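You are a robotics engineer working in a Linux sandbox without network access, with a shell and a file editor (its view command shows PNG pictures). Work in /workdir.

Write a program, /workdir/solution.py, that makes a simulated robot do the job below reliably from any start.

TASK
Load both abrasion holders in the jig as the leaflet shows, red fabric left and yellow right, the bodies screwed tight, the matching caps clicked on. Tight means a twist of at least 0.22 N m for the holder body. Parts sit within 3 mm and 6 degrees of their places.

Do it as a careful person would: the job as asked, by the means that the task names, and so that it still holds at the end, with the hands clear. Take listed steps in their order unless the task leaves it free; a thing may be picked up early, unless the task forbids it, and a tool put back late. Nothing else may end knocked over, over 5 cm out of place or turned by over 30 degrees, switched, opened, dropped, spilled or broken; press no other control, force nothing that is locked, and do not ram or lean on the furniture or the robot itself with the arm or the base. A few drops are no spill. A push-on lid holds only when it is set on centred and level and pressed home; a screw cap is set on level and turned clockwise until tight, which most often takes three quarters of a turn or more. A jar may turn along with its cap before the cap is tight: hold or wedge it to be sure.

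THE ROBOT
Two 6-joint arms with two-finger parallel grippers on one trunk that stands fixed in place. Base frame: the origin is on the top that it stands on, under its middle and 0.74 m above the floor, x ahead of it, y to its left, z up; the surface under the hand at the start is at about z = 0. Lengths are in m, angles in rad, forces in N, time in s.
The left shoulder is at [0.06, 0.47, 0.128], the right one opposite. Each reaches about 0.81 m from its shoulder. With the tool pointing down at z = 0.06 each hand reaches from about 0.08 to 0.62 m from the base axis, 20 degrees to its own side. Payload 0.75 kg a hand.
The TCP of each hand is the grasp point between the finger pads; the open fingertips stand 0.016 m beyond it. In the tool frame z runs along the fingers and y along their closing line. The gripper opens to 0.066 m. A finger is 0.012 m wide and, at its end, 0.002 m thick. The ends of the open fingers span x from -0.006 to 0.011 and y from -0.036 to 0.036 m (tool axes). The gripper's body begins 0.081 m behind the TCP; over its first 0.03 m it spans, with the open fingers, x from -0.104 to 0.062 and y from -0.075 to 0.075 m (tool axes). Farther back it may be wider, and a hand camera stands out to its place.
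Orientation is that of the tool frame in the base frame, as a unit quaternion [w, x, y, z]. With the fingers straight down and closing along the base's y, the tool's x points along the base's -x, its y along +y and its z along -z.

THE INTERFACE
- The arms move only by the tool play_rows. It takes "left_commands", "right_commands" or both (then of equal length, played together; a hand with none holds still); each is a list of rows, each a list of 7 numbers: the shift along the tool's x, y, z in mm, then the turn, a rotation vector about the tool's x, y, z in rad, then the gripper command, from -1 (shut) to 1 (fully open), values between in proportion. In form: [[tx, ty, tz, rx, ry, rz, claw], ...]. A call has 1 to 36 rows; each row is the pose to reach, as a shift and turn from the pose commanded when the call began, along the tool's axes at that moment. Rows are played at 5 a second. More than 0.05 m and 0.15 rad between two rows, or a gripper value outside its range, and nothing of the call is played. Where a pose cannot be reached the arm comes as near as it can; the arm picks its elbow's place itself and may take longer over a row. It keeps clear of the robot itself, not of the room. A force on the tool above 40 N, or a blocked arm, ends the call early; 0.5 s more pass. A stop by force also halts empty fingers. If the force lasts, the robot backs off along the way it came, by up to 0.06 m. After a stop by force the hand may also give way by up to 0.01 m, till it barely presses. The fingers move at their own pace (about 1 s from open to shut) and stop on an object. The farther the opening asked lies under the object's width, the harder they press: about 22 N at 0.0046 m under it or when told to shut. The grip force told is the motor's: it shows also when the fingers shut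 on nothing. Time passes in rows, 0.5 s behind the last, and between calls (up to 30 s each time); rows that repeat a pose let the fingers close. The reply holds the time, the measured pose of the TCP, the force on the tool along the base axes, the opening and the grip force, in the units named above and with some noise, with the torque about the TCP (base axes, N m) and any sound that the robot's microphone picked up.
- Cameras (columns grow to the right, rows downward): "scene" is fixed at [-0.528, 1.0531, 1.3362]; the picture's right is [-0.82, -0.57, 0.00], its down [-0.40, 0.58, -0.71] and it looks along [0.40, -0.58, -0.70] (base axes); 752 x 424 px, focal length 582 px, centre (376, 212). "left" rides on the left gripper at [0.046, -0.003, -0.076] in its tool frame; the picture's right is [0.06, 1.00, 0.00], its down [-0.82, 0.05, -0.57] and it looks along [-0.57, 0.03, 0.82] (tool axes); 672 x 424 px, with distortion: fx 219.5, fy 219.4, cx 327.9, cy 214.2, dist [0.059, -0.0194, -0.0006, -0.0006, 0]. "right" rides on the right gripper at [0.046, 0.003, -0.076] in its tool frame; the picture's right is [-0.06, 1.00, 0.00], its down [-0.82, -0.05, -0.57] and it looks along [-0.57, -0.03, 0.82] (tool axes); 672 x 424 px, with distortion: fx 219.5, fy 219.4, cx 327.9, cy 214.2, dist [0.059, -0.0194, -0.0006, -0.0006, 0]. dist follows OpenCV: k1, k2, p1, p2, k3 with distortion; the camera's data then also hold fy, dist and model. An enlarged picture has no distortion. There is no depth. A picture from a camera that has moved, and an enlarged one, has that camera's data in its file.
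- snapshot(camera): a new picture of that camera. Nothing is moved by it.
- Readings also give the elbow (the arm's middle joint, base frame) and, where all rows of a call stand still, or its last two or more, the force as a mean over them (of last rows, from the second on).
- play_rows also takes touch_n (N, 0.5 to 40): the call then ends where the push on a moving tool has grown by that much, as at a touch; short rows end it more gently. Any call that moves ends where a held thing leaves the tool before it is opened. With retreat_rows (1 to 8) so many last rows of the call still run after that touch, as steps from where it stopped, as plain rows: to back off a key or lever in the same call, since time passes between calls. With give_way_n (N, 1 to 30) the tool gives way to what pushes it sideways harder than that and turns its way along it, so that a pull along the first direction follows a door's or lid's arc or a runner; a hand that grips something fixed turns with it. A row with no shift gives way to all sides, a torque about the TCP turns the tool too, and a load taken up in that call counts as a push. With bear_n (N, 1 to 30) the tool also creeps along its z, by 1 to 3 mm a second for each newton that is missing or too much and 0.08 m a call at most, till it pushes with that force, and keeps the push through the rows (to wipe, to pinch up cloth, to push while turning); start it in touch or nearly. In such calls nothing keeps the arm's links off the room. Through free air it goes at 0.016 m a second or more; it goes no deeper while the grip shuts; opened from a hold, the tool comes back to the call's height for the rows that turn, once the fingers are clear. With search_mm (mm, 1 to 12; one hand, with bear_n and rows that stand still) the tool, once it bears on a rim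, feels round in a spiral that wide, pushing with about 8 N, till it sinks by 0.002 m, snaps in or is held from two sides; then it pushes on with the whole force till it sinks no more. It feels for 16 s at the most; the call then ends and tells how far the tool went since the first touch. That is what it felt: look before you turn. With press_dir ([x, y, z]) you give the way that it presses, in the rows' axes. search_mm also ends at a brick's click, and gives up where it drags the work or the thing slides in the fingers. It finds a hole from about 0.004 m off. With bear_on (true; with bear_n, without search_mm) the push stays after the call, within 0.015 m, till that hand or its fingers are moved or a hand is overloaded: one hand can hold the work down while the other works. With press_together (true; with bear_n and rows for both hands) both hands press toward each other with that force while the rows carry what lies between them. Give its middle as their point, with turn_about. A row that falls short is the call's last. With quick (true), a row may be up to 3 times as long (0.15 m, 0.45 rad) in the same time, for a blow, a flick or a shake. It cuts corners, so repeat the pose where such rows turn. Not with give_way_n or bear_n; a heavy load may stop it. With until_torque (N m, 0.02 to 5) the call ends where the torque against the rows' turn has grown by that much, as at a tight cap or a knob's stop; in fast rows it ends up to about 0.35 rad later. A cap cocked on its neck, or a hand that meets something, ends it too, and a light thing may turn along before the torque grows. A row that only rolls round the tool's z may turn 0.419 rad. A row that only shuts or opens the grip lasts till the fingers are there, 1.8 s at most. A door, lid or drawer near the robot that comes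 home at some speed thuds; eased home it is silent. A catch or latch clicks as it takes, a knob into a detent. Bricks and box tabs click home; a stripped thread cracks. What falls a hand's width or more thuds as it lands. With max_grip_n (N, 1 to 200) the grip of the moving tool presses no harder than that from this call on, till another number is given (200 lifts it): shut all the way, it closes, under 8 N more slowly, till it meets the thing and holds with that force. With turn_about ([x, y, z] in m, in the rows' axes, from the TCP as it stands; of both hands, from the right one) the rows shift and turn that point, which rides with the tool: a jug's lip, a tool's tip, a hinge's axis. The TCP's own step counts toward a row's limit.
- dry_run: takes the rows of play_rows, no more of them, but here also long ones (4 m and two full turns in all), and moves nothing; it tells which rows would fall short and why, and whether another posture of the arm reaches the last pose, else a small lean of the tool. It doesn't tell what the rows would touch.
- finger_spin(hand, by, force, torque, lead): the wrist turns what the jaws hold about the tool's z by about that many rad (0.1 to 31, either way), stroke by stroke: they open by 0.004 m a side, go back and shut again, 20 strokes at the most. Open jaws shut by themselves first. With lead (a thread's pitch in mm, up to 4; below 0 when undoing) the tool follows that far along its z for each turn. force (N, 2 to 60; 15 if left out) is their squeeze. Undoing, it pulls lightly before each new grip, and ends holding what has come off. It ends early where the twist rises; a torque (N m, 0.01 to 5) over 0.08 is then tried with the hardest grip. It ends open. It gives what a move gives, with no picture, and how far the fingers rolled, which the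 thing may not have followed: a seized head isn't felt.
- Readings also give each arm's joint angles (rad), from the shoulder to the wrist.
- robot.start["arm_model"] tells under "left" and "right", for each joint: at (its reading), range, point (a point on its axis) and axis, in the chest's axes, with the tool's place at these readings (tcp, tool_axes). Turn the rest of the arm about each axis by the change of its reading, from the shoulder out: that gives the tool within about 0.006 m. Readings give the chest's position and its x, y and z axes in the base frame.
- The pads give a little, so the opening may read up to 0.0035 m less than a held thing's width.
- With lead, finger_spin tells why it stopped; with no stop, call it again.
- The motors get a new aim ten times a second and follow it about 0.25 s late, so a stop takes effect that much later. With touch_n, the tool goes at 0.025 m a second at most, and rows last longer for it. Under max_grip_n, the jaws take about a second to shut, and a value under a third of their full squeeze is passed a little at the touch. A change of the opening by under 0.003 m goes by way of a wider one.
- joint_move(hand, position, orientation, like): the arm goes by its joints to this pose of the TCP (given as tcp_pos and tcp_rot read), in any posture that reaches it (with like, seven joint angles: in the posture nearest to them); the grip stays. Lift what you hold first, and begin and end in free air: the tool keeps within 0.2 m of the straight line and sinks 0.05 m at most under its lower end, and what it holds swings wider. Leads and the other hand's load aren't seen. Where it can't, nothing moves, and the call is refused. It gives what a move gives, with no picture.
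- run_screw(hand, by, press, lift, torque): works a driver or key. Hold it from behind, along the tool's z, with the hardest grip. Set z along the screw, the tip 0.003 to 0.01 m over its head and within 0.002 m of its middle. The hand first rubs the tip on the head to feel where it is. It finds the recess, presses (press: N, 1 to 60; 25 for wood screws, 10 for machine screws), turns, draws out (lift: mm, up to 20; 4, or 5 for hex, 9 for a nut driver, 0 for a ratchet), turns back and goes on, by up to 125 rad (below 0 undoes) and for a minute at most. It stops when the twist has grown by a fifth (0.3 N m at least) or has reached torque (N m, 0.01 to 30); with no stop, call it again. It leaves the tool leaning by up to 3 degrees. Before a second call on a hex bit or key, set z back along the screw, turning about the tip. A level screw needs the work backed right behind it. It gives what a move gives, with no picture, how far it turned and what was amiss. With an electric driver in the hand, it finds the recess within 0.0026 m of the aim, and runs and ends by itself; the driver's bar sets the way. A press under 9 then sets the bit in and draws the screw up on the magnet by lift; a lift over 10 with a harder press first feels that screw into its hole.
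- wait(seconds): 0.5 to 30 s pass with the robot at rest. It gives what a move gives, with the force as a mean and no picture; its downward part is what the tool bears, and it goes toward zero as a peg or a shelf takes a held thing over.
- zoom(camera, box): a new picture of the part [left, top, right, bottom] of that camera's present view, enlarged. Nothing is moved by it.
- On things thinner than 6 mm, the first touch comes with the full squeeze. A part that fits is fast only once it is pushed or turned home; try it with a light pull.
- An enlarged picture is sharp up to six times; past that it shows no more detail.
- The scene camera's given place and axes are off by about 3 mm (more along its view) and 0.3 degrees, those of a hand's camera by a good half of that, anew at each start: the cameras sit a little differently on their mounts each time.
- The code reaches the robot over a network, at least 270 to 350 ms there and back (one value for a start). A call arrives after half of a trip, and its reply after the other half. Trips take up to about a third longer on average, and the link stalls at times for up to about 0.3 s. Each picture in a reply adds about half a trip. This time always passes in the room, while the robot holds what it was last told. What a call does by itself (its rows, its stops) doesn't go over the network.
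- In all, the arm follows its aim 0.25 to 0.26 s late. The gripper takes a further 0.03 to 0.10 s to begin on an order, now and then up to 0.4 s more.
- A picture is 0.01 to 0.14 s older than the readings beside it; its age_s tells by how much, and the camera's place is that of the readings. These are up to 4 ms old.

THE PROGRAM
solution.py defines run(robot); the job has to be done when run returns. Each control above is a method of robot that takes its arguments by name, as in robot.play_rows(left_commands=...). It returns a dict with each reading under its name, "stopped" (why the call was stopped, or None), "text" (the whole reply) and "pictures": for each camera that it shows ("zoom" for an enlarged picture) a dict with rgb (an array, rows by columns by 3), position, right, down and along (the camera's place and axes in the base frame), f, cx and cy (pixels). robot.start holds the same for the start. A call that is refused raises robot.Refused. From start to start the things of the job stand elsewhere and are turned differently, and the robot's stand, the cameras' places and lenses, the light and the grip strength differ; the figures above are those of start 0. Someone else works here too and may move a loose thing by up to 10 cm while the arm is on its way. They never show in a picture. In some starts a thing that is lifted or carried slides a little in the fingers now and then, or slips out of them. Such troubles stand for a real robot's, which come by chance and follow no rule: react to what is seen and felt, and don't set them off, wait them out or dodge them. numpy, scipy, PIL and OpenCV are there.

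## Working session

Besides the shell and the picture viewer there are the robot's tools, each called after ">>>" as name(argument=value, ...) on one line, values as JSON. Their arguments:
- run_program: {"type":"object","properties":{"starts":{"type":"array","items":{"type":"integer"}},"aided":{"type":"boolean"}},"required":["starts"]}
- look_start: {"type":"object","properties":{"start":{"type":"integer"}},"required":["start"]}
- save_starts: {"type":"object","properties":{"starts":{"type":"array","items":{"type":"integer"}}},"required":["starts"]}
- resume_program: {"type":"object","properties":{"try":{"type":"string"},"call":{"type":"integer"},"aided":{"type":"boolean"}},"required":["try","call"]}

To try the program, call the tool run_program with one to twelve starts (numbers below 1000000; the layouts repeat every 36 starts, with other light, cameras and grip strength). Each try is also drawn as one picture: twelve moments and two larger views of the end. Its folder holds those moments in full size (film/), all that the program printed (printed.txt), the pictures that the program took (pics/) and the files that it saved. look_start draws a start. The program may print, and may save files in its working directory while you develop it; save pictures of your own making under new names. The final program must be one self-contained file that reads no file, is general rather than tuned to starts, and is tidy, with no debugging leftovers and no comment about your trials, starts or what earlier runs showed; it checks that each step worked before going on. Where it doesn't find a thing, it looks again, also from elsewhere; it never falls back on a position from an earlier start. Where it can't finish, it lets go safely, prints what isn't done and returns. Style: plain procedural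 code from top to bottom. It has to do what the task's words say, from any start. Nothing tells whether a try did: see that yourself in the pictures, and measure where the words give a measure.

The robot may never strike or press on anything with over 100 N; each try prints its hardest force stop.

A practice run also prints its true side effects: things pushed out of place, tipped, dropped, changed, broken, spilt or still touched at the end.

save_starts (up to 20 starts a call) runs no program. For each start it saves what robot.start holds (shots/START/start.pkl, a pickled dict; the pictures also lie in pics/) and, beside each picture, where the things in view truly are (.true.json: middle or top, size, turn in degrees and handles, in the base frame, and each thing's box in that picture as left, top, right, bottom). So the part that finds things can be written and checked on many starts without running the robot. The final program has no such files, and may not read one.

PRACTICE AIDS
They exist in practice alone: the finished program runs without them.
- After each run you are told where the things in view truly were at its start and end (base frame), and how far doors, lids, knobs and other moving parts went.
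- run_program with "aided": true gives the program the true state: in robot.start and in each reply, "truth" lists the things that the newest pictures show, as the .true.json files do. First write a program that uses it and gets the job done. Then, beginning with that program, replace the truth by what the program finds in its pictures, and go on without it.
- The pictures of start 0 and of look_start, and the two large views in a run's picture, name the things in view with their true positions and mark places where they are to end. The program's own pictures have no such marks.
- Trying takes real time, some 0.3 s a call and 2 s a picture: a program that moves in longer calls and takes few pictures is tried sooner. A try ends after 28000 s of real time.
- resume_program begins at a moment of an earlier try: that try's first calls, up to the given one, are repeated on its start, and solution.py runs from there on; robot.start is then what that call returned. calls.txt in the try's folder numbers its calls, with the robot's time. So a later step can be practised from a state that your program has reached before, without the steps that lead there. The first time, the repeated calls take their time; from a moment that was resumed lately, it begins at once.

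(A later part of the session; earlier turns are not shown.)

View /workdir/start0/pics/000_scene.png

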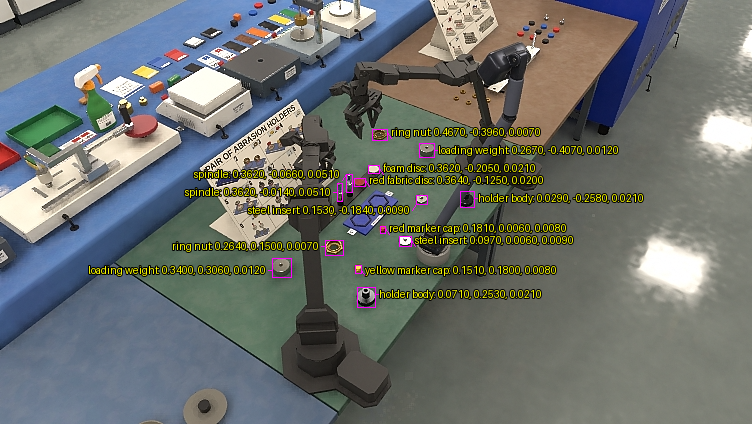

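```bash
cd /workdir/dev; cat t12.py; cat x1.py; cat off.py; cat show.py; ls ../runs
```

```text
"""held benchmark"""
from off import *
import pickle,time
S=lib('p1.py','p2a.py','p2b.py')
H=pickle.load(open('held.pkl','rb')); rng=np.random.default_rng(0); E={}
for o in H[int(sys.argv[1])::2]:
    kind=o['fit'].kind
    if o['t']['tilt']>8: continue
    v,h=getview(o['e']); v.p,v.R=o['pose']; v.tool=p,R=o['tool']
    same=[q for q in H if q['run']==o['run'] and abs(q['i']-o['i'])<14 and q['e']['hand']['name']==o['e']['hand']['name']]
    c=np.mean([(q['centre']-q['tool'][0])@q['tool'][1] for q in same],0); c[1]=0
    opt=dict(axes=R[:,[0,2,1]],pivot=p+R[:,2]*S.TIP); zs=.0006 if kind in('foam','fabric') else .005
    for slide in (0,1):
        d=rng.normal(size=3)*[.001,0,.0006]+slide*rng.uniform(-1,1,3)*[.011,0,.8*zs]
        e=S.placed(kind,p+R@(c+d+[0,0,S.height(kind)/2]),R@np.diag([-1.,1,-1]))
        close=S.fit_part([v],e,np.array([.0015,.0006,.0006,.01,.01,.015]),.003,**opt)
        loose=S.fit_part([v],e,np.array([.008,zs,.0006,.01,.01,.08]),.012,**opt)
        ray=S.unit(S.centre(loose)-v.p)
        loose=max((S.fit_part([v],S.placed(kind,loose.p+ray*k,loose.R),np.array([.001,min(zs,.001),.0005,.01,.01,.04]),.001,**opt) for k in ((0,) if zs<.001 else(-.003,0,.003))),key=lambda f:f.support)
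        if kind=='insert' and len(sys.argv)>2 and np.abs((S.centre(loose if loose.support>close.support+.08 else close)-p)@R-c).max()>.002: print(o['run'],o['i'],slide,np.round(d*1000,1),round(close.support,2),np.round(((S.centre(close)-p)@R-c)*1000,1),round(loose.support,2),np.round(((S.centre(loose)-p)@R-c)*1000,1),o['t']['tilt'])
        f=loose if loose.support>close.support+.08 else close
        err=(S.centre(f)-p)@R-c; yaw=np.degrees(S.wrap(np.arctan2(f.R[1,0],f.R[0,0])-np.radians(o['t']['yaw']-30),np.pi/3))*(kind=='nut')
        E.setdefault((kind,slide),[]).append([*err*1000,yaw,f.support,f is loose])
for k in sorted(E):
    A=np.array(E[k]); print(k,len(A),'med',np.round(np.median(A,0),2),'p90',np.round(np.percentile(np.abs(A[:,:4]),90,0),1),'bad',(np.abs(A[:,:3]).max(1)>2).sum(),'badsup',np.round(A[np.abs(A[:,:3]).max(1)>2,4],2),'minsup',A[np.abs(A[:,:3]).max(1)<2,4].min().round(2))


def run(robot):
    robot = Counting(robot)
    job = restore(robot, RESUME)
    try:
        holder = job.holders[0]
        for name in ("nut",):
            part = max([p for p in job.parts if p.name == name and p.place != "jig"], key=lambda part: part.p[1] * holder.side)
            takers = [hand for hand in job.hands if plan_seating(job, hand, holder, part.kind)]
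            hand = fetch(job, part, takers)
            seat, entry = SEATS[name]
            yaw = nut_heading(hand, -0.8)
            travel(job, hand, tool_for(hand, np.r_[holder.axis, entry + 0.016], yaw)[0], yaw)
            for shift, bear, mm, dyaw in (((2, 0), 8, 4, 0), ((0, 2), 8, 4, 0), ((-2, -1), 5, 4, 0), ((1, -2), 10, 3, 0), ((0, 0), 8, 3, 0.08), ((0, 0), 8, 3, 0)):
                axis = holder.axis + np.array(shift) * 0.001
                yaw = line_up(job, hand, np.r_[axis, entry + 0.004], yaw)
                move(hand, *tool_for(hand, np.r_[axis, entry - 0.001], yaw + dyaw), 0.006)
                t0 = hand.reply['t']; at = (load_pose(hand).p - np.r_[holder.axis, seat]) * 1000
                stopped = play(hand, [hand.command] * 3, bear_n=bear, search_mm=mm)
                print(shift, bear, at.round(1), '->', ((load_pose(hand).p - np.r_[holder.axis, seat]) * 1000).round(1), round(hand.reply['t'] - t0, 1), hand.reply[hand.name + '_force'], stopped, [l[:250] for l in hand.reply['text'].split('\n') if not l.startswith(('t:', 'left', 'right', 'chest', 'truth'))])
                before = pose(hand)[0]
                hand.command, hand.aim, hand.lifting, hand.adrift = hand.q.copy(), hand.q.copy(), False, True
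                move(hand, aimed_pose(hand)[0] + UP * 0.02, aimed_pose(hand)[1], 0.008)
                print('   lifted', ((pose(hand)[0] - before) * 1000).round(1))
                anchor(hand)
    finally:
        dump(robot)
"""offline helpers"""
import os; os.environ['OMP_NUM_THREADS']='1'; os.environ['OPENBLAS_NUM_THREADS']='1'
import sys,glob,json
from ld import *
import types
def lib(*files):
    m=types.ModuleType('sol'); src=''.join(open('/workdir/dev/'+f).read() for f in files); open('/tmp/sol_dev.py','w').write(src)
    exec(compile(src,'/tmp/sol_dev.py','exec'),m.__dict__); return m
from types import SimpleNamespace as NS
def getview(e):
    import cv2
    v=NS(**e['view']); v.rgb=(v.rgb if v.rgb.ndim==3 else cv2.imdecode(v.rgb,1)).astype('f4'); v.index=-1; h=NS(**e['hand']); h.views=[]; return v,h
def truth(s):
    T={}
    for f in glob.glob(f'/workdir/shots/{s}/pics/*.true.json'):
        for t in json.load(open(f))['things']: T[(t['name'],tuple(t['centre']))]=t
    return list(T.values())
def overlay(S,v,parts,k=2,size=330,gamma=.6,others=()):
    import cv2
    im=(255*(v.rgb/255)**gamma).astype('u1'); im=cv2.resize(im,None,fx=k,fy=k,interpolation=cv2.INTER_CUBIC)
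    for part,col in zip(parts,[(255,0,0),(0,255,255),(255,0,255),(0,0,255)]*5):
        P,_=S.part_edges(part,v.p,others); U=S.project(v,part.p+P@part.R.T)*k
        for q in U: cv2.circle(im,(int(q[0]),int(q[1])),1,col,-1)
    x,y=(S.project(v,parts[0].p+parts[0].R[:,2]*S.height(parts[0].kind)/2)*k).astype(int)
    if size is None: return im
    x=int(np.clip(x,size,im.shape[1]-size)); y=int(np.clip(y,size,max(size,im.shape[0]-size)))
    return im[y-size:y+size,x-size:x+size]
"""show.py RUN idx... [full]: pictures with the fits made in them (start pose red, fit cyan; last two fits)"""
from off import *
import cv2
S=lib('p1.py','p2a.py','p2b.py')
L=load(sys.argv[1])['log']; ims=[]
sel=sys.argv[2:]; full='full' in sel; plain='plain' in sel
for i in [int(a) for a in sel if a.isdigit()]:
    e=L[i]; v,h=getview(e); fits=[] if plain else e.get('fits',[])
    im=(255*(v.rgb/255)**.8).astype('u1'); k=1 if full else 2
    im=cv2.resize(im,None,fx=k,fy=k,interpolation=cv2.INTER_CUBIC); c=np.array(im.shape[1::-1])/2
    if fits:
        f=max(fits[:3],key=lambda f:f['fit'].support) if not full else None
        for f in ([f] if f else fits):
            v.p,v.R=f['pose']; part=f['fit']; P,_=S.part_edges(part,v.p,f['args'][2]); W=part.p+P@part.R.T; U=S.project(v,W[W[:,2]>f['args'][5]])*k
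            for q in U: cv2.circle(im,(int(q[0]),int(q[1])),k-1,(0,255,255),-1)
            if len(U): c=U.mean(0)
    if not full:
        if v.focus[0]>240: im=cv2.resize(im,None,fx=480/im.shape[0],fy=480/im.shape[0],interpolation=cv2.INTER_AREA); c=np.array(im.shape[1::-1])/2
        x=int(np.clip(c[0],240,im.shape[1]-240)); y=int(np.clip(c[1],240,im.shape[0]-240)); im=im[y-240:y+240,x-240:x+240]
    im=np.ascontiguousarray(im); cv2.putText(im,str(i),(5,25),0,.9,(255,255,0),2); ims.append(im)
sheet(ims,min(len(ims),2 if full else 4),scale=1 if full else .8)
001_start0
003_start7
004_start7
005_start2
005_start7
006_start4
006_start7
007_start1
007_start11
007_start12
007_start17
007_start3
007_start8
008_start0
009_start0
010_start0
011_start0
012_start0
013_start0
014_start1
014_start11
015_start0
015_start12
015_start14
015_start17
015_start2
015_start3
015_start4
015_start7
016_start0
```

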